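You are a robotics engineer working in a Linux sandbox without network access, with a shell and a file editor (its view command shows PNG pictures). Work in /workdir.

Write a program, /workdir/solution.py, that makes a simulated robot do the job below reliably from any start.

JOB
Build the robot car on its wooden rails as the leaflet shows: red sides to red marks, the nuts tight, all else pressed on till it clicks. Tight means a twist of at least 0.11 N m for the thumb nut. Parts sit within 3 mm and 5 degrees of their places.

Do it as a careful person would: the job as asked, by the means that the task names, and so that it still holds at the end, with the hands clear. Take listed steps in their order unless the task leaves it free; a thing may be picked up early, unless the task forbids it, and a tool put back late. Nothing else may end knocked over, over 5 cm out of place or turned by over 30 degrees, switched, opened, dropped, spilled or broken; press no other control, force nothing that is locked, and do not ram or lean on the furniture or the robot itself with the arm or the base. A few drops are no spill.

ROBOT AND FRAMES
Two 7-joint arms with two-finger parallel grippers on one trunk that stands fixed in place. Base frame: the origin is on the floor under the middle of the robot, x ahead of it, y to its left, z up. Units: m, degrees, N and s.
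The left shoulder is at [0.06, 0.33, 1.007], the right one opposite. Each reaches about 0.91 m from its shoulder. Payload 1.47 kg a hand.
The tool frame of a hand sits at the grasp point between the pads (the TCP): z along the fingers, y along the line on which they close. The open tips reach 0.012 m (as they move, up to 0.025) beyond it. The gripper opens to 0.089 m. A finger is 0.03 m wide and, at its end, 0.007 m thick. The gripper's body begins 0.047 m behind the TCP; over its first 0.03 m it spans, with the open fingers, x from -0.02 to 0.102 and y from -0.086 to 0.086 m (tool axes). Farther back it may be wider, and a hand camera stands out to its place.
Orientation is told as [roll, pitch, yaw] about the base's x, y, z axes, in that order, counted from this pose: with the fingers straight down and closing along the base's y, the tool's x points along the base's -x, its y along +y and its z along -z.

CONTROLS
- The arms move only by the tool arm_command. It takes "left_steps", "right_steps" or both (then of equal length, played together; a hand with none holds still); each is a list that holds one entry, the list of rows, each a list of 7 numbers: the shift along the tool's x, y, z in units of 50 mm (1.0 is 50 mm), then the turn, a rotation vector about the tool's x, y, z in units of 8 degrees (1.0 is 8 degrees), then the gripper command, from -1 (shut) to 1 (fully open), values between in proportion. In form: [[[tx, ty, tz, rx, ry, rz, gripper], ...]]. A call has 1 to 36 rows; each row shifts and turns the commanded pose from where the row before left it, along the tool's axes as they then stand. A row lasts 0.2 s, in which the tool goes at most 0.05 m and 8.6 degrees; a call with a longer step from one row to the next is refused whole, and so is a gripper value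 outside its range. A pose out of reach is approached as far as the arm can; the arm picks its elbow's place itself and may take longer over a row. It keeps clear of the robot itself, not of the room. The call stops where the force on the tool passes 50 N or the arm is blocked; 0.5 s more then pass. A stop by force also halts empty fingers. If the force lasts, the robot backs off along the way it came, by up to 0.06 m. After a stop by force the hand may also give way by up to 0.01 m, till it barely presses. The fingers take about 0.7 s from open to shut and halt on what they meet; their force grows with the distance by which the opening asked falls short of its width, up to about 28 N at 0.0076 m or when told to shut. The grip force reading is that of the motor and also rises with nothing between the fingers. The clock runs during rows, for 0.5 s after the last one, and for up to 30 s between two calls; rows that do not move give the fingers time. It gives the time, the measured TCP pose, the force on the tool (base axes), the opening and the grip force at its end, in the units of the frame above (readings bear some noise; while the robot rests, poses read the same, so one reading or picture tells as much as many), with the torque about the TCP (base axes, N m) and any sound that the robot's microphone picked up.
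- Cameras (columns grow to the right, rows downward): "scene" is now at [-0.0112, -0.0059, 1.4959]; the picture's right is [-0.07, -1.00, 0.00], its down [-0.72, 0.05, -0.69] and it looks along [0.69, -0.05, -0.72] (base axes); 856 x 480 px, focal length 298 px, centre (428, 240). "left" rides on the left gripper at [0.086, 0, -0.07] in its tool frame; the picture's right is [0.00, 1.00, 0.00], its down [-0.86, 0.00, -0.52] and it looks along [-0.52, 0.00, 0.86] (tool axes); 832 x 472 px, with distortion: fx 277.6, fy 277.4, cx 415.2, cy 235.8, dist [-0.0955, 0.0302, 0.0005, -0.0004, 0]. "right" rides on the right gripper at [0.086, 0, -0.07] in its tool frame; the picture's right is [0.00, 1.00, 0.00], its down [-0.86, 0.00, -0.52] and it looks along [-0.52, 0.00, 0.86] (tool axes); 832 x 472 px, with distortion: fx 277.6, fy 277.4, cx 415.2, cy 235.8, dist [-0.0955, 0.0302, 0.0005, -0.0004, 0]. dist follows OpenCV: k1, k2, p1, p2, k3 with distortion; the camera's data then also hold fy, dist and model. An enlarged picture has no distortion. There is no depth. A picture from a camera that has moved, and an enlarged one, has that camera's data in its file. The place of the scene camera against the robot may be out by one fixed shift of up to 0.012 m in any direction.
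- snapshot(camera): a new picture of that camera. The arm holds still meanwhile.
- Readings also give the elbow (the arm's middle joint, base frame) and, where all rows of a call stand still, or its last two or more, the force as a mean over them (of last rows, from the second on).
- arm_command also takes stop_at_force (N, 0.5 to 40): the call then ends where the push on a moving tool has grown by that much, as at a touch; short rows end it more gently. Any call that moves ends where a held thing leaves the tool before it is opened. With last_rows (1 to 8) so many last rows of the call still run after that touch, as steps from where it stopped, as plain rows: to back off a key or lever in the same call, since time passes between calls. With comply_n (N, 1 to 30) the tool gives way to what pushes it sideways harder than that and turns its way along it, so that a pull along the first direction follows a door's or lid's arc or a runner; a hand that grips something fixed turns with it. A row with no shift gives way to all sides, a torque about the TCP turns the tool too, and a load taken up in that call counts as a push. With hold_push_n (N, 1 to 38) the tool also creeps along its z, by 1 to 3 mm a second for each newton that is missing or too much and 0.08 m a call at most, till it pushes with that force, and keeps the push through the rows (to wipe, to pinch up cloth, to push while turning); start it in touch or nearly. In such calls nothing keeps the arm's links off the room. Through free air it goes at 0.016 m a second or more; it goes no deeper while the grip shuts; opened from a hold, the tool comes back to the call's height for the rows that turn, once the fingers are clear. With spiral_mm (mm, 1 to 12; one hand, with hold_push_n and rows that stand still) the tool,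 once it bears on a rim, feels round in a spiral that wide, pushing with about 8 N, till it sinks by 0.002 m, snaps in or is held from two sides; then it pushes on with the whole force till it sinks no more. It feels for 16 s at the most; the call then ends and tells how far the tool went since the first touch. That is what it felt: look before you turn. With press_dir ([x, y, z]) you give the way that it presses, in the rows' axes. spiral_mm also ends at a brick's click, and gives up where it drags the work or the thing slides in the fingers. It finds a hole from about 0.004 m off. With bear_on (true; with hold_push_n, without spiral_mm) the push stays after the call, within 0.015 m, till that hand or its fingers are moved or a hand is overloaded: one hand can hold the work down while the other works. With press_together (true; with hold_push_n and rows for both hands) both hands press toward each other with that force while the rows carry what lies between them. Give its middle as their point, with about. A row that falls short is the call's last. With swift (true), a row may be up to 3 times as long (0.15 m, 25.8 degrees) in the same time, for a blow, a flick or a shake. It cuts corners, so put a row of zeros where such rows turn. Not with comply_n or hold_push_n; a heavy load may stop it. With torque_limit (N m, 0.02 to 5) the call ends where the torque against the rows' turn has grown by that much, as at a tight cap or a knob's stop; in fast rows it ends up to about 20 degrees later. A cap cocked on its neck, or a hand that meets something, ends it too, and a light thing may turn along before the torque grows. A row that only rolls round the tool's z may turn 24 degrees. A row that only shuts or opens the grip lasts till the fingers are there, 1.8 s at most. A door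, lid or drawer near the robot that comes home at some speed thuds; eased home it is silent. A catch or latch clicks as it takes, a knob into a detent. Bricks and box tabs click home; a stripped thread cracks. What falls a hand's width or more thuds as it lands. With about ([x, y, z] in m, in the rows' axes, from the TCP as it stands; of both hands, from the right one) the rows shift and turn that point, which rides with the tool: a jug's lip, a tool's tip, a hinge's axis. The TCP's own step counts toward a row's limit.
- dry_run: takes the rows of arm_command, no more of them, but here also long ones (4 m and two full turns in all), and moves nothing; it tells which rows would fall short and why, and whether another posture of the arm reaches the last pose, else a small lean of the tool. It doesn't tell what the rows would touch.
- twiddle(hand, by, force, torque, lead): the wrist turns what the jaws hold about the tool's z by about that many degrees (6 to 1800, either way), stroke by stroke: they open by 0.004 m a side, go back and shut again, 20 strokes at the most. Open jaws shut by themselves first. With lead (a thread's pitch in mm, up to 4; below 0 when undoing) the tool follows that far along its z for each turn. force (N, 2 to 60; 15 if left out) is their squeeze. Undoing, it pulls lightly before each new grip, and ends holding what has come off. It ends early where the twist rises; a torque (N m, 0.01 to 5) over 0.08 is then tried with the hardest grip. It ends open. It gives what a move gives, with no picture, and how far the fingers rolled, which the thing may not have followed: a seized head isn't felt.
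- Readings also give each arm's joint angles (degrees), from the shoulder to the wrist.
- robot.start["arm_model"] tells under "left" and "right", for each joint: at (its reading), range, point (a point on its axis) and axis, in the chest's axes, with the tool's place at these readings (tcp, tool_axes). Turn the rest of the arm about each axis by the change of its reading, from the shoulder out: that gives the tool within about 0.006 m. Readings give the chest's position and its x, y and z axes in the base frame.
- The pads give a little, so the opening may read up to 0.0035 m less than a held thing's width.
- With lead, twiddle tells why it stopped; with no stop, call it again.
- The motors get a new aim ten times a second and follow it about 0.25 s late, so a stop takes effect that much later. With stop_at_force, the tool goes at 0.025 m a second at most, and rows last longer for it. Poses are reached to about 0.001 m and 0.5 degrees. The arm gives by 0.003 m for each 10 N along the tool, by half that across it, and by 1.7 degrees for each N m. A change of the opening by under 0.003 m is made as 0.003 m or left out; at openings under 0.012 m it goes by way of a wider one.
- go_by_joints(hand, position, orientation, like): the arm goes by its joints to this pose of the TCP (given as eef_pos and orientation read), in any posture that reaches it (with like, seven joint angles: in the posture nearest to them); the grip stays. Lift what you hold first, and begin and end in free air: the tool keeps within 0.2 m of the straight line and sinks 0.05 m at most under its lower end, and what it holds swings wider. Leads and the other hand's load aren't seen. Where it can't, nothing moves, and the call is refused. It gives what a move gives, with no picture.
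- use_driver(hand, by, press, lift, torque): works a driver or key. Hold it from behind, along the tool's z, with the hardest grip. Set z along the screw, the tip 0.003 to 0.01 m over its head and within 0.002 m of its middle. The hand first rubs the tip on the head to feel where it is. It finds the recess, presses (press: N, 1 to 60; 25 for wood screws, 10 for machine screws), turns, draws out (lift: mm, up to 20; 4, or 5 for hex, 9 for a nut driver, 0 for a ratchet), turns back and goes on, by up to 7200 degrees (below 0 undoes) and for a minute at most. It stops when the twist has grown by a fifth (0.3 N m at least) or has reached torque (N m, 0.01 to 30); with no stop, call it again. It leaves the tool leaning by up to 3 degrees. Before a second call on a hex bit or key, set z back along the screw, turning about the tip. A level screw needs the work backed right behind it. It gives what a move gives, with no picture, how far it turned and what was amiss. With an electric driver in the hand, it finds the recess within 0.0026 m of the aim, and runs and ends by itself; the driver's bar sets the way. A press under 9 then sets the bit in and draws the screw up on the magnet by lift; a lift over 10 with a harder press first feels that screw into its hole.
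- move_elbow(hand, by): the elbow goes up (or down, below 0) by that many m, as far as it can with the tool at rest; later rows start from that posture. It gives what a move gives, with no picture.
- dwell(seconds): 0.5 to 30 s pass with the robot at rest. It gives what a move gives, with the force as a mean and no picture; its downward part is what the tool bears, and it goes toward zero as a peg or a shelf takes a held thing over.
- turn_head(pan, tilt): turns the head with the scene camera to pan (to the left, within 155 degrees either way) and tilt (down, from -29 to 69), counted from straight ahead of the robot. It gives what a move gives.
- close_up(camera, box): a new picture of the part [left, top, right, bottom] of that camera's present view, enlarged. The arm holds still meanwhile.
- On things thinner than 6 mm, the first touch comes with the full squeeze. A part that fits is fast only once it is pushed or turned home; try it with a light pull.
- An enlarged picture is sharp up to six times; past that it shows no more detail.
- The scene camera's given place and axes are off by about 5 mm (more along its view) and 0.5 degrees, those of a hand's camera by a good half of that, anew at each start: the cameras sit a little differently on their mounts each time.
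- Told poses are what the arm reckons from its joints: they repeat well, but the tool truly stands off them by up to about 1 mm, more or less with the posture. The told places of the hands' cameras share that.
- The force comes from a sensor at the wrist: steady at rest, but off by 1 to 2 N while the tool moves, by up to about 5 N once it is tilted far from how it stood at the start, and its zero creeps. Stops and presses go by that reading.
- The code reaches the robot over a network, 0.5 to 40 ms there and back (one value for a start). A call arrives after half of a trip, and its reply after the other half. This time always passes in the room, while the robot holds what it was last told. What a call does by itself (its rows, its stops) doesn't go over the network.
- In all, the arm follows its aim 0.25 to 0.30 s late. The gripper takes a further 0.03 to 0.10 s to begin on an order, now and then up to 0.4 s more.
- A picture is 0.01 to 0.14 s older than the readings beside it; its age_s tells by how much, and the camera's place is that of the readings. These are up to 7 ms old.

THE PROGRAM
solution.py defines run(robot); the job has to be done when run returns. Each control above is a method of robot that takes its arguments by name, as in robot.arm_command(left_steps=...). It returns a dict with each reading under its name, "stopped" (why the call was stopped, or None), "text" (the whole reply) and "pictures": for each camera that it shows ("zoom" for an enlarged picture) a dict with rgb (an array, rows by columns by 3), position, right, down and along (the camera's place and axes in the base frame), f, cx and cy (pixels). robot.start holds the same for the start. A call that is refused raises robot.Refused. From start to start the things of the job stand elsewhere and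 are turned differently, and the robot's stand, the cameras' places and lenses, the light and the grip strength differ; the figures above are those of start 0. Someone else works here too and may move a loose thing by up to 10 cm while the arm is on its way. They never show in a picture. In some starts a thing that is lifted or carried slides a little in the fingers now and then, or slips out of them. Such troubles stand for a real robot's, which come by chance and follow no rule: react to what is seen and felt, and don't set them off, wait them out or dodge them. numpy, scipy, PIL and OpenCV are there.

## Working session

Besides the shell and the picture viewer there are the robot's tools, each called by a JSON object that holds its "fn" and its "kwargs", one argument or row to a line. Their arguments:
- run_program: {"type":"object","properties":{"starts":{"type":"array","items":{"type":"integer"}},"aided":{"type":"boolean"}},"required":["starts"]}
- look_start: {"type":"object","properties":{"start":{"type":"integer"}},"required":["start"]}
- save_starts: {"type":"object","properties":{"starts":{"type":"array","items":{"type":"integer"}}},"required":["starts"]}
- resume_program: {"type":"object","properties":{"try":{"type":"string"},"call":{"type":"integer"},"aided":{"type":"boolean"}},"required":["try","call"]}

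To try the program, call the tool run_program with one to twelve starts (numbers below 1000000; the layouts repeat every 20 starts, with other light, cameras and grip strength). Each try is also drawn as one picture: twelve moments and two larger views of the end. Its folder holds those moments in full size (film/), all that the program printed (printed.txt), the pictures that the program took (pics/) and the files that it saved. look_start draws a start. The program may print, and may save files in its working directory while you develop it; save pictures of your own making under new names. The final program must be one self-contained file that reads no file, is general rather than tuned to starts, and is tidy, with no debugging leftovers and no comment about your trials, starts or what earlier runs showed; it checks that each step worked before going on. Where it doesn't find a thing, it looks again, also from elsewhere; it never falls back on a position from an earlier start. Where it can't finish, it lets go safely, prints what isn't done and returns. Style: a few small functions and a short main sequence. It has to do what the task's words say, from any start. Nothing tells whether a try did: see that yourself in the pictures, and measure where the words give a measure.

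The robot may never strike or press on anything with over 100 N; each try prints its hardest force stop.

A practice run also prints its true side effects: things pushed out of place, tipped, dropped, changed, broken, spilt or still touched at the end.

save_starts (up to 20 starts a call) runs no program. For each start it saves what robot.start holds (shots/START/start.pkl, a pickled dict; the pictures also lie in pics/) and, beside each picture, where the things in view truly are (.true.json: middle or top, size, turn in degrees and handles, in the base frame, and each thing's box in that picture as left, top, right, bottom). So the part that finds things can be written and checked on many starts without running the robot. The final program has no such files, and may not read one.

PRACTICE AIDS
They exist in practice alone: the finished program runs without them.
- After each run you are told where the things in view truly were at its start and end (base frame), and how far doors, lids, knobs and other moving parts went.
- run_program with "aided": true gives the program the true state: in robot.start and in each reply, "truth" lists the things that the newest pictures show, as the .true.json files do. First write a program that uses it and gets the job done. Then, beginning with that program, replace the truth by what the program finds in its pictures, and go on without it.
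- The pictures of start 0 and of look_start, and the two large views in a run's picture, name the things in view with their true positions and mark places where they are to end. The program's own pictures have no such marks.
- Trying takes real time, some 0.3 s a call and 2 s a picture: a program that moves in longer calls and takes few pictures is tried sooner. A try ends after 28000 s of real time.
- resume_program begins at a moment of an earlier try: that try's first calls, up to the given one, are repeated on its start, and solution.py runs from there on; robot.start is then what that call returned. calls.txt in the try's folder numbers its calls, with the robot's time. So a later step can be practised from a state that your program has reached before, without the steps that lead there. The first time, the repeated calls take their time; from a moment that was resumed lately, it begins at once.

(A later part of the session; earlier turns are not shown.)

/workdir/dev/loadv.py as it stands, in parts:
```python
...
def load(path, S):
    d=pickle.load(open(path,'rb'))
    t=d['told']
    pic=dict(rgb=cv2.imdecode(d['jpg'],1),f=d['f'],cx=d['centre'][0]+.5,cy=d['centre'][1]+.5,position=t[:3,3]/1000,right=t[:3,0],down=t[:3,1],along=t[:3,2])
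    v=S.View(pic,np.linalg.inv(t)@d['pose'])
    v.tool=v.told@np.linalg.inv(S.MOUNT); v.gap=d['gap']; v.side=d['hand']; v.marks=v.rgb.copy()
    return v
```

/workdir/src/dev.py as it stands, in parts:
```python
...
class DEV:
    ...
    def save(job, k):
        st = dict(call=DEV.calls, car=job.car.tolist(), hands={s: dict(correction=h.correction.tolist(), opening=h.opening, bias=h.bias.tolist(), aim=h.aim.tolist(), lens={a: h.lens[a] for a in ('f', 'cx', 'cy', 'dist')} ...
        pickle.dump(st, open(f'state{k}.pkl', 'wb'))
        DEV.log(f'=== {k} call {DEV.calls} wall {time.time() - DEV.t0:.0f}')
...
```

{"fn": "run_program", "kwargs": {
  "starts": [8,9,10,11,12,13,14,15,16,17,18,19]
}}

```text
start 8: the program ran to its end; ended at 177 s after 117 calls; force stops 0; side effects: rv strap l is still touched; picture: runs/024_start8/film.png
truly, at the start (base frame, m): gear motor middle [0.607, 0.085, 0.762], turned 177.0 degrees; gear motor middle [0.606, -0.195, 0.762], turned 3.0 degrees; long spacer middle [0.712, 0.08, 0.769], turned -90.0 degrees; long spacer middle [0.712, -0.19, 0.769], turned -90.0 degrees; long spacer middle [0.712, 0.13, 0.769], turned -90.0 degrees; long spacer middle [0.712, -0.24, 0.769], turned -90.0 degrees; upper deck middle [0.774, 0.235, 0.77], turned -90.0 degrees; motor strap middle [0.587, 0.15, 0.763], turned -90.0 degrees; motor strap middle [0.587, -0.26, 0.763], turned -90.0 degrees; green power pack middle [0.652, -0.27, 0.765], turned -90.0 degrees; motor driver unit middle [0.652, 0.16, 0.764], turned -90.0 degrees; headlight bar middle [0.586, -0.355, 0.764], turned -90.0 degrees; thumb nut middle [0.747, -0.32, 0.757], turned -90.0 degrees; thumb nut middle [0.747, -0.37, 0.757], turned -90.0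 degrees; thumb nut middle [0.697, -0.32, 0.757], turned -90.0 degrees; thumb nut middle [0.697, -0.37, 0.757], turned -90.0 degrees
truly, at the end (base frame, m): gear motor middle [0.754, -0.015, 0.795], turned -122.0 degrees; gear motor middle [0.754, -0.095, 0.795], turned -58.0 degrees; long spacer middle [0.712, 0.08, 0.769], turned -90.0 degrees; long spacer middle [0.712, -0.19, 0.769], turned -90.0 degrees; long spacer middle [0.712, 0.13, 0.769], turned -90.0 degrees; long spacer middle [0.712, -0.24, 0.769], turned -90.0 degrees; upper deck middle [0.774, 0.235, 0.77], turned -90.0 degrees; motor strap middle [0.751, -0.084, 0.856], turned -90.0 degrees; motor strap middle [0.757, -0.02, 0.798], turned -90.0 degrees; green power pack middle [0.652, -0.27, 0.765], turned -90.0 degrees; motor driver unit middle [0.652, 0.16, 0.764], turned -90.0 degrees; headlight bar middle [0.586, -0.355, 0.764], turned -90.0 degrees; thumb nut middle [0.747, -0.32, 0.757], turned -90.0 degrees; thumb nut middle [0.747, -0.37, 0.757], turned -90.0 degrees; thumb nut middle [0.697, -0.32, 0.757], turned -90.0 degrees; thumb nut middle [0.697, -0.37, 0.757], turned -90.0 degrees
FAILED 3 strap the left arm does not reach that far

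start 9: the program ran to its end; ended at 240 s after 157 calls; force stops 0; side effects: rv pack is still touched; picture: runs/024_start9/film.png
truly, at the start (base frame, m): gear motor middle [0.607, 0.085, 0.762], turned 177.0 degrees; gear motor middle [0.606, -0.195, 0.762], turned 3.0 degrees; long spacer middle [0.712, 0.08, 0.769], turned -90.0 degrees; long spacer middle [0.712, -0.19, 0.769], turned -90.0 degrees; long spacer middle [0.712, 0.13, 0.769], turned -90.0 degrees; long spacer middle [0.712, -0.24, 0.769], turned -90.0 degrees; upper deck middle [0.774, 0.235, 0.77], turned -90.0 degrees; motor strap middle [0.587, 0.15, 0.763], turned -90.0 degrees; motor strap middle [0.587, -0.26, 0.763], turned -90.0 degrees; green power pack middle [0.652, -0.27, 0.765], turned -90.0 degrees; motor driver unit middle [0.652, 0.16, 0.764], turned -90.0 degrees; headlight bar middle [0.586, -0.355, 0.764], turned -90.0 degrees; thumb nut middle [0.747, -0.32, 0.757], turned -90.0 degrees; thumb nut middle [0.747, -0.37, 0.757], turned -90.0 degrees; thumb nut middle [0.697, -0.32, 0.757], turned -90.0 degrees; thumb nut middle [0.697, -0.37, 0.757], turned -90.0 degrees
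truly, at the end (base frame, m): gear motor middle [0.754, -0.014, 0.795], turned -124.0 degrees; gear motor middle [0.754, -0.095, 0.795], turned -55.0 degrees; long spacer middle [0.713, 0.08, 0.769], turned -90.0 degrees; long spacer middle [0.712, -0.19, 0.769], turned -90.0 degrees; long spacer middle [0.713, 0.13, 0.769], turned -90.0 degrees; long spacer middle [0.712, -0.24, 0.769], turned -90.0 degrees; upper deck middle [0.774, 0.235, 0.77], turned -90.0 degrees; motor strap middle [0.757, -0.019, 0.798], turned -90.0 degrees; motor strap middle [0.757, -0.089, 0.798], turned -90.0 degrees; green power pack middle [0.7, -0.052, 0.81], turned -90.0 degrees; motor driver unit middle [0.652, 0.16, 0.764], turned -90.0 degrees; headlight bar middle [0.586, -0.355, 0.764], turned -90.0 degrees; thumb nut middle [0.747, -0.32, 0.757], turned -90.0 degrees; thumb nut middle [0.747, -0.37, 0.757], turned -90.0 degrees; thumb nut middle [0.697, -0.32, 0.757], turned -90.0 degrees; thumb nut middle [0.697, -0.37, 0.757], turned -90.0 degrees
FAILED 4 power pack the power pack does not go in

start 10: the program ran to its end; ended at 686 s after 482 calls; force stops 0; side effects: none; picture: runs/024_start10/film.png
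truly, at the start (base frame, m): gear motor middle [0.607, 0.085, 0.762], turned 177.0 degrees; gear motor middle [0.606, -0.195, 0.762], turned 3.0 degrees; long spacer middle [0.712, 0.08, 0.769], turned -90.0 degrees; long spacer middle [0.712, -0.19, 0.769], turned -90.0 degrees; long spacer middle [0.712, 0.13, 0.769], turned -90.0 degrees; long spacer middle [0.712, -0.24, 0.769], turned -90.0 degrees; upper deck middle [0.774, 0.235, 0.77], turned -90.0 degrees; motor strap middle [0.587, 0.15, 0.763], turned -90.0 degrees; motor strap middle [0.587, -0.26, 0.763], turned -90.0 degrees; green power pack middle [0.652, -0.27, 0.765], turned -90.0 degrees; motor driver unit middle [0.652, 0.16, 0.764], turned -90.0 degrees; headlight bar middle [0.586, -0.355, 0.764], turned -90.0 degrees; thumb nut middle [0.747, -0.32, 0.757], turned -90.0 degrees; thumb nut middle [0.747, -0.37, 0.757], turned -90.0 degrees; thumb nut middle [0.697, -0.32, 0.757], turned -90.0 degrees; thumb nut middle [0.697, -0.37, 0.757], turned -90.0 degrees
truly, at the end (base frame, m): gear motor middle [0.756, -0.015, 0.795], turned 91.0 degrees; gear motor middle [0.757, -0.095, 0.795], turned 91.0 degrees; long spacer middle [0.673, -0.01, 0.802], turned -90.0 degrees; long spacer middle [0.673, -0.1, 0.802], turned -90.0 degrees; long spacer middle [0.801, -0.017, 0.802], turned -89.0 degrees; long spacer middle [0.801, -0.092, 0.802], turned -89.0 degrees; upper deck middle [0.651, 0.145, 0.765], turned -90.0 degrees; motor strap middle [0.759, -0.02, 0.798], turned -90.0 degrees; motor strap middle [0.759, -0.09, 0.798], turned -90.0 degrees; green power pack middle [0.703, -0.055, 0.8], turned -90.0 degrees; motor driver unit middle [0.668, -0.055, 0.799], turned -90.0 degrees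; headlight bar middle [0.636, -0.056, 0.798], turned -89.0 degrees; thumb nut middle [0.801, -0.093, 0.833], turned -90.0 degrees; thumb nut middle [0.801, -0.017, 0.833], turned -90.0 degrees; thumb nut middle [0.673, -0.1, 0.833], turned -89.0 degrees; thumb nut middle [0.673, -0.01, 0.833], turned -89.0 degrees

start 11: the program ran to its end; ended at 373 s after 242 calls; force stops 0; side effects: none; picture: runs/024_start11/film.png
truly, at the start (base frame, m): gear motor middle [0.607, 0.085, 0.762], turned 177.0 degrees; gear motor middle [0.606, -0.195, 0.762], turned 3.0 degrees; long spacer middle [0.712, 0.08, 0.769], turned -90.0 degrees; long spacer middle [0.712, -0.19, 0.769], turned -90.0 degrees; long spacer middle [0.712, 0.13, 0.769], turned -90.0 degrees; long spacer middle [0.712, -0.24, 0.769], turned -90.0 degrees; upper deck middle [0.774, 0.235, 0.77], turned -90.0 degrees; motor strap middle [0.587, 0.15, 0.763], turned -90.0 degrees; motor strap middle [0.587, -0.26, 0.763], turned -90.0 degrees; green power pack middle [0.652, -0.27, 0.765], turned -90.0 degrees; motor driver unit middle [0.652, 0.16, 0.764], turned -90.0 degrees; headlight bar middle [0.586, -0.355, 0.764], turned -90.0 degrees; thumb nut middle [0.747, -0.32, 0.757], turned -90.0 degrees; thumb nut middle [0.747, -0.37, 0.757], turned -90.0 degrees; thumb nut middle [0.697, -0.32, 0.757], turned -90.0 degrees; thumb nut middle [0.697, -0.37, 0.757], turned -90.0 degrees
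truly, at the end (base frame, m): gear motor middle [0.755, -0.015, 0.795], turned -125.0 degrees; gear motor middle [0.755, -0.096, 0.795], turned -57.0 degrees; long spacer middle [0.713, 0.08, 0.769], turned -90.0 degrees; long spacer middle [0.713, -0.19, 0.769], turned -90.0 degrees; long spacer middle [0.713, 0.13, 0.769], turned -90.0 degrees; long spacer middle [0.713, -0.24, 0.769], turned -90.0 degrees; upper deck middle [0.774, 0.235, 0.77], turned -90.0 degrees; motor strap middle [0.758, -0.021, 0.798], turned -90.0 degrees; motor strap middle [0.758, -0.091, 0.798], turned -90.0 degrees; green power pack middle [0.702, -0.056, 0.799], turned -90.0 degrees; motor driver unit middle [0.667, -0.055, 0.799], turned -90.0 degrees; headlight bar middle [0.586, -0.355, 0.764], turned -90.0 degrees; thumb nut middle [0.747, -0.32, 0.757], turned -90.0 degrees; thumb nut middle [0.747, -0.37, 0.757], turned -90.0 degrees; thumb nut middle [0.698, -0.32, 0.757], turned -90.0 degrees; thumb nut middle [0.698, -0.37, 0.757], turned -90.0 degrees
FAILED 6 headlight bar too many attempts

start 12: the program ran to its end; ended at 425 s after 297 calls; force stops 0; side effects: rv deck is still touched; picture: runs/024_start12/film.png
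truly, at the start (base frame, m): gear motor middle [0.607, 0.085, 0.762], turned 177.0 degrees; gear motor middle [0.606, -0.195, 0.762], turned 3.0 degrees; long spacer middle [0.712, 0.08, 0.769], turned -90.0 degrees; long spacer middle [0.712, -0.19, 0.769], turned -90.0 degrees; long spacer middle [0.712, 0.13, 0.769], turned -90.0 degrees; long spacer middle [0.712, -0.24, 0.769], turned -90.0 degrees; upper deck middle [0.774, 0.235, 0.77], turned -90.0 degrees; motor strap middle [0.587, 0.15, 0.763], turned -90.0 degrees; motor strap middle [0.587, -0.26, 0.763], turned -90.0 degrees; green power pack middle [0.652, -0.27, 0.765], turned -90.0 degrees; motor driver unit middle [0.652, 0.16, 0.764], turned -90.0 degrees; headlight bar middle [0.586, -0.355, 0.764], turned -90.0 degrees; thumb nut middle [0.747, -0.32, 0.757], turned -90.0 degrees; thumb nut middle [0.747, -0.37, 0.757], turned -90.0 degrees; thumb nut middle [0.697, -0.32, 0.757], turned -90.0 degrees; thumb nut middle [0.697, -0.37, 0.757], turned -90.0 degrees
truly, at the end (base frame, m): gear motor middle [0.755, -0.015, 0.795], turned -123.0 degrees; gear motor middle [0.755, -0.095, 0.795], turned -58.0 degrees; long spacer middle [0.8, -0.018, 0.802], turned -91.0 degrees; long spacer middle [0.671, -0.1, 0.802], turned -91.0 degrees; long spacer middle [0.672, -0.01, 0.802], turned -87.0 degrees; long spacer middle [0.799, -0.093, 0.802], turned -90.0 degrees; upper deck middle [0.646, 0.193, 0.962], turned -90.0 degrees; motor strap middle [0.758, -0.02, 0.798], turned -90.0 degrees; motor strap middle [0.757, -0.09, 0.798], turned -90.0 degrees; green power pack middle [0.701, -0.055, 0.799], turned -90.0 degrees; motor driver unit middle [0.666, -0.055, 0.799], turned -91.0 degrees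; headlight bar middle [0.634, -0.055, 0.798], turned -90.0 degrees; thumb nut middle [0.747, -0.32, 0.757], turned -90.0 degrees; thumb nut middle [0.747, -0.37, 0.757], turned -90.0 degrees; thumb nut middle [0.698, -0.32, 0.757], turned -90.0 degrees; thumb nut middle [0.698, -0.37, 0.757], turned -90.0 degrees
FAILED 11 upper deck the car is not seen under the hand

start 13: the program ran to its end; ended at 167 s after 118 calls; force stops 0; side effects: rv strap l is still touched; picture: runs/024_start13/film.png
truly, at the start (base frame, m): gear motor middle [0.606, 0.085, 0.762], turned 177.0 degrees; gear motor middle [0.606, -0.195, 0.762], turned 3.0 degrees; long spacer middle [0.712, 0.08, 0.769], turned -90.0 degrees; long spacer middle [0.712, -0.19, 0.769], turned -90.0 degrees; long spacer middle [0.712, 0.13, 0.769], turned -90.0 degrees; long spacer middle [0.712, -0.24, 0.769], turned -90.0 degrees; upper deck middle [0.774, 0.235, 0.77], turned -90.0 degrees; motor strap middle [0.587, 0.15, 0.763], turned -90.0 degrees; motor strap middle [0.587, -0.26, 0.763], turned -90.0 degrees; green power pack middle [0.652, -0.27, 0.765], turned -90.0 degrees; motor driver unit middle [0.652, 0.16, 0.764], turned -90.0 degrees; headlight bar middle [0.586, -0.355, 0.764], turned -90.0 degrees; thumb nut middle [0.747, -0.32, 0.757], turned -90.0 degrees; thumb nut middle [0.747, -0.37, 0.757], turned -90.0 degrees; thumb nut middle [0.697, -0.32, 0.757], turned -90.0 degrees; thumb nut middle [0.697, -0.37, 0.757], turned -90.0 degrees
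truly, at the end (base frame, m): gear motor middle [0.754, -0.015, 0.795], turned -122.0 degrees; gear motor middle [0.754, -0.095, 0.795], turned -54.0 degrees; long spacer middle [0.712, 0.08, 0.769], turned -90.0 degrees; long spacer middle [0.712, -0.19, 0.769], turned -90.0 degrees; long spacer middle [0.712, 0.13, 0.769], turned -90.0 degrees; long spacer middle [0.712, -0.24, 0.769], turned -90.0 degrees; upper deck middle [0.774, 0.235, 0.77], turned -90.0 degrees; motor strap middle [0.751, -0.081, 0.857], turned -90.0 degrees; motor strap middle [0.757, -0.02, 0.798], turned -90.0 degrees; green power pack middle [0.652, -0.27, 0.765], turned -90.0 degrees; motor driver unit middle [0.652, 0.16, 0.764], turned -90.0 degrees; headlight bar middle [0.586, -0.355, 0.764], turned -90.0 degrees; thumb nut middle [0.747, -0.32, 0.757], turned -90.0 degrees; thumb nut middle [0.747, -0.37, 0.757], turned -90.0 degrees; thumb nut middle [0.697, -0.32, 0.757], turned -90.0 degrees; thumb nut middle [0.697, -0.37, 0.757], turned -90.0 degrees
FAILED 3 strap the left arm does not reach that far

start 14: the program ran to its end; ended at 78 s after 57 calls; force stops 0; side effects: rv motor l is still touched; picture: runs/024_start14/film.png
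truly, at the start (base frame, m): gear motor middle [0.607, 0.085, 0.762], turned 177.0 degrees; gear motor middle [0.606, -0.195, 0.762], turned 3.0 degrees; long spacer middle [0.712, 0.08, 0.769], turned -90.0 degrees; long spacer middle [0.712, -0.19, 0.769], turned -90.0 degrees; long spacer middle [0.712, 0.13, 0.769], turned -90.0 degrees; long spacer middle [0.712, -0.24, 0.769], turned -90.0 degrees; upper deck middle [0.774, 0.235, 0.77], turned -90.0 degrees; motor strap middle [0.587, 0.15, 0.763], turned -90.0 degrees; motor strap middle [0.587, -0.26, 0.763], turned -90.0 degrees; green power pack middle [0.652, -0.27, 0.765], turned -90.0 degrees; motor driver unit middle [0.652, 0.16, 0.764], turned -90.0 degrees; headlight bar middle [0.586, -0.355, 0.764], turned -90.0 degrees; thumb nut middle [0.747, -0.32, 0.757], turned -90.0 degrees; thumb nut middle [0.747, -0.37, 0.757], turned -90.0 degrees; thumb nut middle [0.697, -0.32, 0.757], turned -90.0 degrees; thumb nut middle [0.697, -0.37, 0.757], turned -90.0 degrees
truly, at the end (base frame, m): gear motor middle [0.748, -0.081, 0.856], turned -170.0 degrees; gear motor middle [0.753, -0.026, 0.795], turned 60.0 degrees; long spacer middle [0.712, 0.08, 0.769], turned -90.0 degrees; long spacer middle [0.712, -0.19, 0.769], turned -90.0 degrees; long spacer middle [0.712, 0.13, 0.769], turned -90.0 degrees; long spacer middle [0.712, -0.24, 0.769], turned -90.0 degrees; upper deck middle [0.774, 0.235, 0.77], turned -90.0 degrees; motor strap middle [0.587, 0.15, 0.763], turned -90.0 degrees; motor strap middle [0.587, -0.26, 0.763], turned -90.0 degrees; green power pack middle [0.652, -0.27, 0.765], turned -90.0 degrees; motor driver unit middle [0.652, 0.16, 0.764], turned -90.0 degrees;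 headlight bar middle [0.586, -0.355, 0.764], turned -90.0 degrees; thumb nut middle [0.747, -0.32, 0.757], turned -90.0 degrees; thumb nut middle [0.747, -0.37, 0.757], turned -90.0 degrees; thumb nut middle [0.697, -0.32, 0.757], turned -90.0 degrees; thumb nut middle [0.697, -0.37, 0.757], turned -90.0 degrees
FAILED 1 right motor the left arm does not reach that far

start 15: the program ran to its end; ended at 242 s after 159 calls; force stops 0; side effects: rv pack is still touched; picture: runs/024_start15/film.png
truly, at the start (base frame, m): gear motor middle [0.606, 0.085, 0.762], turned 177.0 degrees; gear motor middle [0.606, -0.195, 0.762], turned 3.0 degrees; long spacer middle [0.712, 0.08, 0.769], turned -90.0 degrees; long spacer middle [0.712, -0.19, 0.769], turned -90.0 degrees; long spacer middle [0.712, 0.13, 0.769], turned -90.0 degrees; long spacer middle [0.712, -0.24, 0.769], turned -90.0 degrees; upper deck middle [0.774, 0.235, 0.77], turned -90.0 degrees; motor strap middle [0.587, 0.15, 0.763], turned -90.0 degrees; motor strap middle [0.587, -0.26, 0.763], turned -90.0 degrees; green power pack middle [0.652, -0.27, 0.765], turned -90.0 degrees; motor driver unit middle [0.652, 0.16, 0.764], turned -90.0 degrees; headlight bar middle [0.586, -0.355, 0.764], turned -90.0 degrees; thumb nut middle [0.747, -0.32, 0.757], turned -90.0 degrees; thumb nut middle [0.747, -0.37, 0.757], turned -90.0 degrees; thumb nut middle [0.697, -0.32, 0.757], turned -90.0 degrees; thumb nut middle [0.697, -0.37, 0.757], turned -90.0 degrees
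truly, at the end (base frame, m): gear motor middle [0.754, -0.014, 0.795], turned -126.0 degrees; gear motor middle [0.754, -0.094, 0.795], turned -55.0 degrees; long spacer middle [0.712, 0.081, 0.769], turned -90.0 degrees; long spacer middle [0.712, -0.189, 0.769], turned -90.0 degrees; long spacer middle [0.713, 0.131, 0.769], turned -90.0 degrees; long spacer middle [0.712, -0.239, 0.769], turned -90.0 degrees; upper deck middle [0.774, 0.235, 0.77], turned -90.0 degrees; motor strap middle [0.756, -0.019, 0.798], turned -90.0 degrees; motor strap middle [0.756, -0.089, 0.798], turned -90.0 degrees; green power pack middle [0.7, -0.054, 0.808], turned -90.0 degrees; motor driver unit middle [0.652, 0.16, 0.764], turned -90.0 degrees; headlight bar middle [0.586, -0.354, 0.764], turned -90.0 degrees; thumb nut middle [0.747, -0.32, 0.757], turned -90.0 degrees; thumb nut middle [0.747, -0.37, 0.757], turned -90.0 degrees; thumb nut middle [0.697, -0.319, 0.757], turned -90.0 degrees; thumb nut middle [0.697, -0.369, 0.757], turned -90.0 degrees
FAILED 4 power pack the power pack does not go in

start 16: the program ran to its end; ended at 446 s after 303 calls; force stops 0; side effects: rv deck is still touched; picture: runs/024_start16/film.png
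truly, at the start (base frame, m): gear motor middle [0.607, 0.085, 0.762], turned 177.0 degrees; gear motor middle [0.606, -0.195, 0.762], turned 3.0 degrees; long spacer middle [0.712, 0.08, 0.769], turned -90.0 degrees; long spacer middle [0.712, -0.19, 0.769], turned -90.0 degrees; long spacer middle [0.712, 0.13, 0.769], turned -90.0 degrees; long spacer middle [0.712, -0.24, 0.769], turned -90.0 degrees; upper deck middle [0.774, 0.235, 0.77], turned -90.0 degrees; motor strap middle [0.587, 0.15, 0.763], turned -90.0 degrees; motor strap middle [0.587, -0.26, 0.763], turned -90.0 degrees; green power pack middle [0.652, -0.27, 0.765], turned -90.0 degrees; motor driver unit middle [0.652, 0.16, 0.764], turned -90.0 degrees; headlight bar middle [0.586, -0.355, 0.764], turned -90.0 degrees; thumb nut middle [0.747, -0.32, 0.757], turned -90.0 degrees; thumb nut middle [0.747, -0.37, 0.757], turned -90.0 degrees; thumb nut middle [0.697, -0.32, 0.757], turned -90.0 degrees; thumb nut middle [0.697, -0.37, 0.757], turned -90.0 degrees
truly, at the end (base frame, m): gear motor middle [0.755, -0.015, 0.795], turned -122.0 degrees; gear motor middle [0.755, -0.095, 0.795], turned -57.0 degrees; long spacer middle [0.672, -0.01, 0.802], turned -90.0 degrees; long spacer middle [0.671, -0.1, 0.802], turned -90.0 degrees; long spacer middle [0.799, -0.017, 0.802], turned -92.0 degrees; long spacer middle [0.799, -0.093, 0.802], turned -91.0 degrees; upper deck middle [0.647, 0.193, 0.963], turned -90.0 degrees; motor strap middle [0.758, -0.02, 0.798], turned -90.0 degrees; motor strap middle [0.758, -0.09, 0.798], turned -90.0 degrees; green power pack middle [0.702, -0.055, 0.799], turned -90.0 degrees; motor driver unit middle [0.667, -0.055, 0.799], turned -90.0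 degrees; headlight bar middle [0.634, -0.055, 0.798], turned -90.0 degrees; thumb nut middle [0.747, -0.32, 0.757], turned -90.0 degrees; thumb nut middle [0.747, -0.37, 0.757], turned -90.0 degrees; thumb nut middle [0.698, -0.32, 0.757], turned -90.0 degrees; thumb nut middle [0.698, -0.37, 0.757], turned -90.0 degrees
FAILED 11 upper deck the car is not seen under the hand

start 17: the program ran to its end; ended at 174 s after 122 calls; force stops 0; side effects: rv strap l is still touched; picture: runs/024_start17/film.png
truly, at the start (base frame, m): gear motor middle [0.606, 0.085, 0.762], turned 177.0 degrees; gear motor middle [0.606, -0.195, 0.762], turned 3.0 degrees; long spacer middle [0.712, 0.08, 0.769], turned -90.0 degrees; long spacer middle [0.712, -0.19, 0.769], turned -90.0 degrees; long spacer middle [0.712, 0.13, 0.769], turned -90.0 degrees; long spacer middle [0.712, -0.24, 0.769], turned -90.0 degrees; upper deck middle [0.774, 0.235, 0.77], turned -90.0 degrees; motor strap middle [0.587, 0.15, 0.763], turned -90.0 degrees; motor strap middle [0.587, -0.26, 0.763], turned -90.0 degrees; green power pack middle [0.652, -0.27, 0.765], turned -90.0 degrees; motor driver unit middle [0.652, 0.16, 0.764], turned -90.0 degrees; headlight bar middle [0.586, -0.355, 0.764], turned -90.0 degrees; thumb nut middle [0.747, -0.32, 0.757], turned -90.0 degrees; thumb nut middle [0.747, -0.37, 0.757], turned -90.0 degrees; thumb nut middle [0.697, -0.32, 0.757], turned -90.0 degrees; thumb nut middle [0.697, -0.37, 0.757], turned -90.0 degrees
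truly, at the end (base frame, m): gear motor middle [0.754, -0.015, 0.795], turned -122.0 degrees; gear motor middle [0.754, -0.095, 0.795], turned -56.0 degrees; long spacer middle [0.712, 0.08, 0.769], turned -90.0 degrees; long spacer middle [0.712, -0.19, 0.769], turned -90.0 degrees; long spacer middle [0.712, 0.13, 0.769], turned -90.0 degrees; long spacer middle [0.712, -0.24, 0.769], turned -90.0 degrees; upper deck middle [0.774, 0.235, 0.77], turned -90.0 degrees; motor strap middle [0.75, -0.084, 0.859], turned -90.0 degrees; motor strap middle [0.757, -0.019, 0.798], turned -90.0 degrees; green power pack middle [0.652, -0.27, 0.765], turned -90.0 degrees; motor driver unit middle [0.652, 0.16, 0.764], turned -90.0 degrees; headlight bar middle [0.586, -0.355, 0.764], turned -90.0 degrees; thumb nut middle [0.747, -0.32, 0.757], turned -90.0 degrees; thumb nut middle [0.747, -0.37, 0.757], turned -90.0 degrees; thumb nut middle [0.697, -0.32, 0.757], turned -90.0 degrees; thumb nut middle [0.697, -0.37, 0.757], turned -90.0 degrees
FAILED 3 strap the left arm does not reach that far

start 18: the program ran to its end; ended at 77 s after 57 calls; force stops 0; side effects: rv motor l is still touched; picture: runs/024_start18/film.png
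truly, at the start (base frame, m): gear motor middle [0.607, 0.085, 0.762], turned 177.0 degrees; gear motor middle [0.606, -0.195, 0.762], turned 3.0 degrees; long spacer middle [0.712, 0.08, 0.769], turned -90.0 degrees; long spacer middle [0.712, -0.19, 0.769], turned -90.0 degrees; long spacer middle [0.712, 0.13, 0.769], turned -90.0 degrees; long spacer middle [0.712, -0.24, 0.769], turned -90.0 degrees; upper deck middle [0.774, 0.235, 0.77], turned -90.0 degrees; motor strap middle [0.587, 0.15, 0.763], turned -90.0 degrees; motor strap middle [0.587, -0.26, 0.763], turned -90.0 degrees; green power pack middle [0.652, -0.27, 0.765], turned -90.0 degrees; motor driver unit middle [0.652, 0.16, 0.764], turned -90.0 degrees; headlight bar middle [0.586, -0.355, 0.764], turned -90.0 degrees; thumb nut middle [0.747, -0.32, 0.757], turned -90.0 degrees; thumb nut middle [0.747, -0.37, 0.757], turned -90.0 degrees; thumb nut middle [0.697, -0.32, 0.757], turned -90.0 degrees; thumb nut middle [0.697, -0.37, 0.757], turned -90.0 degrees
truly, at the end (base frame, m): gear motor middle [0.748, -0.08, 0.855], turned -65.0 degrees; gear motor middle [0.754, -0.025, 0.795], turned 75.0 degrees; long spacer middle [0.712, 0.08, 0.769], turned -90.0 degrees; long spacer middle [0.712, -0.19, 0.769], turned -90.0 degrees; long spacer middle [0.712, 0.13, 0.769], turned -90.0 degrees; long spacer middle [0.712, -0.24, 0.769], turned -90.0 degrees; upper deck middle [0.774, 0.235, 0.77], turned -90.0 degrees; motor strap middle [0.587, 0.15, 0.763], turned -90.0 degrees; motor strap middle [0.587, -0.26, 0.763], turned -90.0 degrees; green power pack middle [0.652, -0.27, 0.765], turned -90.0 degrees; motor driver unit middle [0.652, 0.16, 0.764], turned -90.0 degrees; headlight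 bar middle [0.586, -0.355, 0.764], turned -90.0 degrees; thumb nut middle [0.747, -0.32, 0.757], turned -90.0 degrees; thumb nut middle [0.747, -0.37, 0.757], turned -90.0 degrees; thumb nut middle [0.697, -0.32, 0.757], turned -90.0 degrees; thumb nut middle [0.697, -0.37, 0.757], turned -90.0 degrees
FAILED 1 right motor the left arm does not reach that far

start 19: the program ran to its end; ended at 432 s after 297 calls; force stops 0; side effects: rv deck is still touched; picture: runs/024_start19/film.png
truly, at the start (base frame, m): gear motor middle [0.606, 0.085, 0.762], turned 177.0 degrees; gear motor middle [0.606, -0.195, 0.762], turned 3.0 degrees; long spacer middle [0.712, 0.08, 0.769], turned -90.0 degrees; long spacer middle [0.712, -0.19, 0.769], turned -90.0 degrees; long spacer middle [0.712, 0.13, 0.769], turned -90.0 degrees; long spacer middle [0.712, -0.24, 0.769], turned -90.0 degrees; upper deck middle [0.774, 0.235, 0.77], turned -90.0 degrees; motor strap middle [0.587, 0.15, 0.763], turned -90.0 degrees; motor strap middle [0.587, -0.26, 0.763], turned -90.0 degrees; green power pack middle [0.652, -0.27, 0.765], turned -90.0 degrees; motor driver unit middle [0.652, 0.16, 0.764], turned -90.0 degrees; headlight bar middle [0.586, -0.355, 0.764], turned -90.0 degrees; thumb nut middle [0.747, -0.32, 0.757], turned -90.0 degrees; thumb nut middle [0.747, -0.37, 0.757], turned -90.0 degrees; thumb nut middle [0.697, -0.32, 0.757], turned -90.0 degrees; thumb nut middle [0.697, -0.37, 0.757], turned -90.0 degrees
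truly, at the end (base frame, m): gear motor middle [0.755, -0.015, 0.795], turned -123.0 degrees; gear motor middle [0.755, -0.094, 0.795], turned -57.0 degrees; long spacer middle [0.671, -0.01, 0.802], turned -89.0 degrees; long spacer middle [0.672, -0.099, 0.802], turned -90.0 degrees; long spacer middle [0.799, -0.016, 0.802], turned -91.0 degrees; long spacer middle [0.8, -0.092, 0.802], turned -91.0 degrees; upper deck middle [0.647, 0.194, 0.963], turned -90.0 degrees; motor strap middle [0.757, -0.02, 0.798], turned -90.0 degrees; motor strap middle [0.758, -0.09, 0.798], turned -90.0 degrees; green power pack middle [0.702, -0.055, 0.799], turned -90.0 degrees; motor driver unit middle [0.667, -0.055, 0.799], turned -90.0 degrees; headlight bar middle [0.634, -0.055, 0.798], turned -90.0 degrees; thumb nut middle [0.748, -0.32, 0.757], turned -90.0 degrees; thumb nut middle [0.748, -0.37, 0.757], turned -90.0 degrees; thumb nut middle [0.698, -0.32, 0.757], turned -90.0 degrees; thumb nut middle [0.698, -0.37, 0.757], turned -90.0 degrees
FAILED 11 upper deck the car is not seen under the hand
```

```bash
cd /workdir/runs && for s in 8 14 18 13; do echo "## $s"; grep -E "find|TROUBLE|FAILED|calibrate" 024_start$s/log.txt | cut -c1-170; done
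```

```text
## 8
[9] calibrate left [ 4.31  2.69 -0.52  0.01  0.03  0.04] 1.0
[11] calibrate left [ 4.26  2.68 -0.15  0.01  0.05  0.06] 0.96
[20] calibrate right [ 2.44 -0.88  4.51 -0.02 -0.03 -0.01] 0.99
[21] calibrate right [ 2.43 -0.84  4.92 -0.02 -0.03 -0.03] 0.94
[31] find left motor 0.79(618,79,2) 0.70(620,-191,-2)
[60] find right motor 0.91(620,-191,0)
[97] find strap 0.76(616,231,-90) 0.72(746,-314,5) 0.71(693,-370,-90)
[108] find strap 0.91(587,-261,0) 0.86(585,150,0) 0.72(752,-318,-52)
[145] find strap 0.77(745,-315,10) 0.76(698,-318,48) 0.76(691,-367,70)
[162] find strap 0.81(586,149,0) 0.76(695,-316,20) 0.76(740,-367,75)
[177] TROUBLE strap the left arm does not reach that far
[177] FAILED 3 strap the left arm does not reach that far
## 14
[9] calibrate left [-1.84  2.87  0.71 -0.02 -0.01  0.14] 0.99
[11] calibrate left [-1.76  2.83  0.84 -0.02 -0.03  0.19] 0.98
[19] calibrate right [-0.63  0.39  4.97  0.   -0.05  0.02] 0.99
[21] calibrate right [-0.56  0.34  5.09  0.   -0.08  0.05] 0.93
[30] find left motor 0.79(619,-190,-2) 0.75(621,81,2)
[59] find right motor
[64] find right motor 0.79(621,79,0)
[78] TROUBLE right motor the left arm does not reach that far
[78] FAILED 1 right motor the left arm does not reach that far
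## 18
[8] calibrate left [-0.91  1.33  1.75 -0.01  0.07  0.1 ] 0.98
[10] calibrate left [-0.98  1.25  1.14 -0.    0.1   0.12] 0.96
[18] calibrate right [ 4.56 -1.08 -1.27  0.02  0.16  0.11] 1.0
[20] calibrate right [ 4.29 -1.18 -1.87  0.03  0.28  0.09] 0.98
[29] find left motor 0.74(620,-190,0)
[59] find right motor
[63] find right motor 0.77(622,79,0)
[77] TROUBLE right motor the left arm does not reach that far
[77] FAILED 1 right motor the left arm does not reach that far
## 13
[10] calibrate left [ 3.54  1.35  0.88 -0.01  0.01 -0.15] 0.98
[11] calibrate left [ 3.39  1.31  1.07 -0.01  0.06 -0.19] 0.94
[20] calibrate right [ 0.5  -2.24  6.82  0.   -0.02  0.15] 0.99
[22] calibrate right [ 0.57 -2.24  6.98  0.01 -0.04  0.17] 0.97
[31] find left motor 0.81(621,82,2) 0.73(622,-189,-2)
[60] find right motor 0.88(621,-189,-2)
[89] find strap 0.76(618,234,-90) 0.73(746,-313,5) 0.72(750,-361,-27)
[103] find strap 0.92(587,-258,0) 0.91(589,152,0) 0.73(697,-312,20)
[137] find strap 0.78(747,-312,10) 0.77(751,-362,-37) 0.77(703,-320,-92)
[152] find strap 0.87(589,152,0) 0.77(703,-321,57) 0.77(706,-365,-75)
[167] TROUBLE strap the left arm does not reach that far
[167] FAILED 3 strap the left arm does not reach that far
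```

```bash
cd /workdir/runs && for s in 9 15; do echo "## $s"; sed -n '/=== 4/,$p' 024_start$s/log.txt | grep -E "find|look|grip|sight|TROUBLE|FAILED|short" | cut -c1-200 | head -14; done;  for s in 11; do echo "## $s"; sed -n '/=== 6/,$p' 024_start$s/log.txt | cut -c1-200 | head -14; done; for s in 10 12 16 19; do echo "## $s"; sed -n '/=== 11/,/=== 12/p' 024_start$s/log.txt | cut -c1-220 | head -9; done
```

```text
## 9
[177] find power pack 0.98(653,-271,0)
[179]  look 40 [ 653.46 -271.32  750.08    0.     -0.09   -0.14] 0.98
[182]  look 41 [ 653.31 -271.42  749.41    0.01   -0.02   -0.14] 0.92
[185]   gripped 56.0 27.4 [-0.7  0.4  0.3] [-0.28  0.35 -0.08]
[190]   sight 42 slid [-0.01 -0.58  1.37 -0.24  1.04 -0.13] 0.96 car [719.67 -57.04 782.83  -0.01  -0.22  -0.33] 0.91 off [-1.04 -0.45 60.68  0.03  1.13 -0.4 ]
[192]   sight 43 slid [ 0.06 -0.    0.13 -0.03  0.03  0.02] 0.97 car [719.22 -57.06 782.73   0.02  -0.16  -0.34] 0.95 off [ 0.31 -0.01 12.23 -0.12 -0.29  0.12]
[195]   short [ 0.4  -0.02  9.87] 0.6
[198]   short [ 0.36 -0.02  8.57] 1.2
[201]   short [-0.38 -0.1   8.08] 1.8
[204]   short [ 0.02 -0.04  8.18] 2.4
[207]   short [0.08 0.07 8.31] None
[208]   sight 44 slid [ 0.   -0.    0.01 -0.01 -0.03 -0.  ] 0.98 car [719.33 -56.57 782.91   0.03  -0.15  -0.24] 0.96 off [ 0.12 -0.51 11.03 -0.11 -0.37  0.01]
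[211]   short [-0.25 -0.62  9.39] 0.6
[214]   short [-0.09 -0.48  8.19] 1.2
## 15
[179] find power pack 0.98(652,-270,0)
[182]  look 41 [ 652.41 -270.89  750.13    0.01    0.06   -0.24] 0.99
[184]  look 42 [ 652.72 -271.49  750.1     0.01   -0.02   -0.28] 0.99
[187]   gripped 55.9 27.4 [ 0.1 -0.7  0.3] [ 0.73 -0.91  1.08]
[191]   sight 43 slid [-0.28 -0.49  0.46 -0.1   1.32 -0.01] 0.96 car [718.22 -56.22 783.24   0.02  -0.07  -0.21] 0.9 off [-1.43 -0.99 58.56 -0.19  1.32  0.09]
[194]   sight 44 slid [ 0.01  0.01 -0.05  0.01 -0.04  0.01] 0.98 car [718.13 -56.3  783.38   0.04   0.05  -0.25] 0.98 off [ 0.4   0.57 12.11  0.09 -0.18 -0.11]
[197]   short [ 0.31 -0.36  9.35] 0.6
[200]   short [ 0.58 -0.37  7.66] 1.2
[203]   short [ 0.51 -0.17  7.63] 1.8
[206]   short [ 0.31 -0.08  7.35] 2.4
[209]   short [ 0.28 -0.02  7.16] None
[210]   sight 45 slid [-0.    0.    0.03  0.   -0.04 -0.01] 0.97 car [718.   -55.65 783.47   0.05   0.07  -0.25] 0.95 off [ 0.1  -0.59  9.08 -0.04 -0.19  0.02]
[214]   short [ 0.33 -0.58  9.96] 0.6
[217]   short [ 0.8  -0.59  7.87] 1.2
## 11
[243] === 6 call 171 wall 257
[246] find headlight bar
[257] find headlight bar 0.71(591,-355,5)
[264]  look 61 [ 588.01 -356.2   753.17   -0.     -0.07   -0.12] 0.74
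[272] find headlight bar 0.94(588,-356,0)
[276]  look 64 [ 588.02 -356.01  752.97   -0.     -0.06   -0.11] 0.73
[278] TROUBLE headlight bar no headlight bar is to be seen
[280] car 65 left 0.81 [717.96 -56.74 783.83  -0.03   0.07  -0.06] 0.83
[280] find headlight bar 0.97(589,-356,0)
[287]  look 68 [ 588.   -356.34  752.97   -0.     -0.06   -0.11] 0.73
[296] find headlight bar 0.95(590,-355,0)
[302]  look 71 [ 588.03 -356.04  752.85   -0.     -0.06   -0.16] 0.7
[310] find headlight bar 0.93(588,-356,0)
[314]  look 74 [ 588.02 -356.21  752.96   -0.     -0.07   -0.11] 0.75
## 10
[377] === 11 call 271 wall 364
[380] find upper deck 0.97(778,237,0)
[382]  look 89 [776.21 235.25 763.85  -0.04  -0.05   0.13] 1.0
[384]  look 90 [776.07 235.55 763.84  -0.06  -0.02   0.12] 1.0
[388]   gripped 30.4 28.2 [0.1 0.7 0.9] [-0.52 -0.17  0.43]
[393]   sight 91 slid [ 0.42  0.03 -0.3   0.09  0.07  0.14] 0.98 car [718.73 -54.68 782.7    0.     0.    -0.03] 0.0 off [-71.24   0.14  25.33  -0.06   0.07   0.15]
[396] car 92 right 0.82 [717.88 -55.2  783.04   0.11   0.06  -0.23] 0.93
[400]   sight 93 slid [-0.01  0.03 -0.02  0.03 -0.02 -0.01] 0.98 car [717.88 -55.2  783.04   0.     0.    -0.23] 0.0 off [-69.59   0.21  25.06   0.33  -0.25   0.11]
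[402]     l {} [644.36 195.18 987.36] F [0.  0.4 0.3] T [-0.04 -0.02 -0.03] gap 17.9 in row 8 (left hand): the held thing left the tool; the commanded p {'heard': 'thud'}
## 12
[392] === 11 call 275 wall 391
[395] find upper deck 0.95(774,238,0)
[398]  look 89 [772.97 236.51 762.12  -0.03   0.18  -0.08] 0.99
[400]  look 90 [773.27 236.7  762.31  -0.04   0.23  -0.09] 1.0
[403]   gripped 30.3 28.2 [ 0.3 -0.9  1.1] [0.5  0.36 0.23]
[408]   sight 91 slid [-0.24  0.02 -0.24  0.06  0.54 -0.06] 0.96 car [717.22 -54.51 782.12   0.     0.    -0.4 ] 0.0 off [-68.87  -0.18  24.44   0.35   0.49   0.22]
[411] car 92 right 0.8 [717.57 -55.23 782.32   0.1    0.05  -0.4 ] 0.94
[415]   sight 93 slid [ 0.01  0.01 -0.02 -0.04  0.01  0.02] 0.97 car [717.57 -55.23 782.32   0.     0.    -0.4 ] 0.0 off [-70.04  -0.41  25.12  -0.41   0.07  -0.06]
[418] car 94 right 0.81 [717.46 -55.51 782.27   0.09   0.06  -0.43] 0.96
## 16
[413] === 11 call 281 wall 394
[416] find upper deck 0.97(776,239,0)
[418]  look 91 [774.86 236.6  763.06   0.01  -0.02  -0.06] 0.98
[420]  look 92 [774.59 236.78 762.97   0.02  -0.04  -0.07] 1.0
[424]   gripped 30.3 26.9 [-0.6 -1.1  0.4] [0.07 0.09 0.37]
[429]   sight 93 slid [-0.4  -0.01 -0.15  0.01  0.23 -0.11] 0.97 car [718.42 -54.38 783.4    0.     0.    -0.04] 0.0 off [-71.06  -0.16  24.47   0.01  -0.06  -0.07]
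[432] car 94 right 0.82 [718.25 -54.85 783.62   0.11   0.04  -0.09] 0.93
[436]   sight 95 slid [-0.01  0.02 -0.01 -0.05  0.01  0.01] 0.98 car [718.25 -54.85 783.62   0.     0.    -0.09] 0.0 off [-69.95   0.    25.3   -0.09   0.31  -0.32]
[439] car 96 right 0.81 [718.26 -54.84 783.71   0.11   0.04  -0.08] 0.95
## 19
[399] === 11 call 275 wall 383
[402] find upper deck 0.94(777,237,0)
[404]  look 89 [775.62 235.08 763.2   -0.03  -0.01  -0.04] 1.0
[407]  look 90 [775.31 235.08 763.28  -0.03   0.01  -0.08] 1.0
[410]   gripped 30.4 28.0 [-0.5  1.4 -1.3] [-0.25 -0.13 -0.11]
[415]   sight 91 slid [ 0.27  0.07  0.07  0.26  0.17 -0.01] 0.95 car [719.7  -54.63 783.78   0.05   0.01  -0.07] 0.0 off [-68.77  -0.99  25.63   0.35   0.34   0.08]
[418] car 92 right 0.82 [719.33 -55.96 783.76   0.11   0.07  -0.21] 0.94
[422]   sight 93 slid [ 0.   -0.01  0.02 -0.   -0.01  0.03] 0.98 car [720.04 -53.96 783.33  -0.02  -0.01  -0.63] 0.0 off [-70.83  -2.42  25.51  -0.14  -0.23   0.6 ]
[425] car 94 right 0.82 [719.34 -56.04 783.83   0.11   0.07  -0.21] 0.94
```

```bash
cd /workdir && cat dev/mont.py dev/loadv.py; sed -n '/=== 2/,/=== 3/p' runs/024_start8/log.txt | cut -c1-150 | head; ls runs/024_start8 | head -60 | tr '\n' ' '; ls runs/024_start8/pics | head
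```

```text
import sys
from PIL import Image
# usage: mont.py out cols scale rot files...
out,cols,sc,rot=sys.argv[1],int(sys.argv[2]),float(sys.argv[3]),int(sys.argv[4])
ims=[Image.open(f).convert('RGB').rotate(rot,expand=True) for f in sys.argv[5:]]
w,h=int(max(i.width for i in ims)*sc),int(max(i.height for i in ims)*sc)
W=Image.new('RGB',(w*cols,h*((len(ims)+cols-1)//cols)))
for k,i in enumerate(ims): W.paste(i.resize((int(i.width*sc),int(i.height*sc)),Image.LANCZOS),((k%cols)*w,(k//cols)*h))
W.save(out)
import pickle, cv2, numpy as np, sys
sys.path.insert(0,'/workdir')
def load(path, S):
    d=pickle.load(open(path,'rb'))
    t=d['told']
    pic=dict(rgb=cv2.imdecode(d['jpg'],1),f=d['f'],cx=d['centre'][0]+.5,cy=d['centre'][1]+.5,position=t[:3,3]/1000,right=t[:3,0],down=t[:3,1],along=t[:3,2])
    v=S.View(pic,np.linalg.inv(t)@d['pose'])
    v.tool=v.told@np.linalg.inv(S.MOUNT); v.gap=d['gap']; v.side=d['hand']; v.marks=v.rgb.copy()
    return v
[92] === 2 call 66 wall 90
[97] find strap 0.76(616,231,-90) 0.72(746,-314,5) 0.71(693,-370,-90)
[102]  look 23 [ 746.92 -312.9   749.62    0.      0.      2.22] 0.18
[108] find strap 0.91(587,-261,0) 0.86(585,150,0) 0.72(752,-318,-52)
[112]  look 26 [ 586.38 -260.85  749.67    0.02    0.02   -0.1 ] 0.99
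[114]  look 27 [ 586.32 -260.96  749.88    0.03    0.01   -0.03] 1.0
[118]   gripped 30.8 28.2 [-0.4  0.1  0. ] [0.1  0.09 0.24]
[123]   sight 28 slid [-0.49  0.09  0.28  0.06  0.57 -0.26] 0.97 car [716.46 -56.2  782.27   0.04  -0.04  -0.23] 0.9 off [-1.74  1.33 61.19 -0.03  0.5
[126]   sight 29 slid [ 0.05 -0.03  0.02 -0.   -0.09  0.03] 0.99 car [716.65 -56.28 782.51  -0.01  -0.03  -0.19] 0.86 off [ 0.69  0.19 11.12  0.01  0.
[130]   short [ 0.27 -0.13  4.42] 0.6
calls.txt film film.png log.txt pics printed.txt solution.py state0.pkl state1.pkl state2.pkl state3.pkl v001.jpg v001.pkl v002.jpg v002.pkl v003.jpg v003.pkl v004.jpg v004.pkl v005.jpg v005.pkl v006.jpg v006.pkl v007.pkl v008.pkl v009.jpg v009.pkl v010.jpg v010.pkl v011.jpg v011.pkl v012.jpg v012.pkl v013.jpg v013.pkl v014.pkl v015.pkl v016.jpg v016.pkl v017.jpg v017.pkl v018.jpg v018.pkl v019.jpg v019.pkl v020.jpg v020.pkl v021.pkl v022.pkl v023.jpg v023.pkl v024.pkl v025.pkl v026.jpg v026.pkl v027.jpg v027.pkl v028.jpg v028.pkl v029.jpg 000_left.json
000_left.png
000_right.json
000_right.png
000_scene.json
000_scene.png
007_zoom.json
007_zoom.png
010_zoom.json
010_zoom.png
```

```bash
cd /workdir && cat > dev/vp.py <<'E'
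# usage: vp.py out cols scale run n n n ...   (pkl views -> montage)
import sys,pickle,cv2,numpy as np
from PIL import Image
out,cols,sc=sys.argv[1],int(sys.argv[2]),float(sys.argv[3]); ims=[]; run=None
for a in sys.argv[4:]:
    if not a.rstrip('m').isdigit(): run=a; continue
    if a.endswith('m'): ims.append(Image.open(f'/workdir/runs/{run}/v{int(a[:-1]):03d}.jpg').convert('RGB'))
    else: ims.append(Image.fromarray(cv2.imdecode(pickle.load(open(f'/workdir/runs/{run}/v{int(a):03d}.pkl','rb'))['jpg'],1)))
w,h=int(max(i.width for i in ims)*sc),int(max(i.height for i in ims)*sc)
W=Image.new('RGB',(w*cols,h*((len(ims)+cols-1)//cols)))
for k,i in enumerate(ims): W.paste(i.resize((int(i.width*sc),int(i.height*sc)),Image.LANCZOS),((k%cols)*w,(k//cols)*h))
W.save(out)
E
python3 dev/vp.py /tmp/m.png 2 1 024_start8 21 22 24 25
```

```text
(no output)
```

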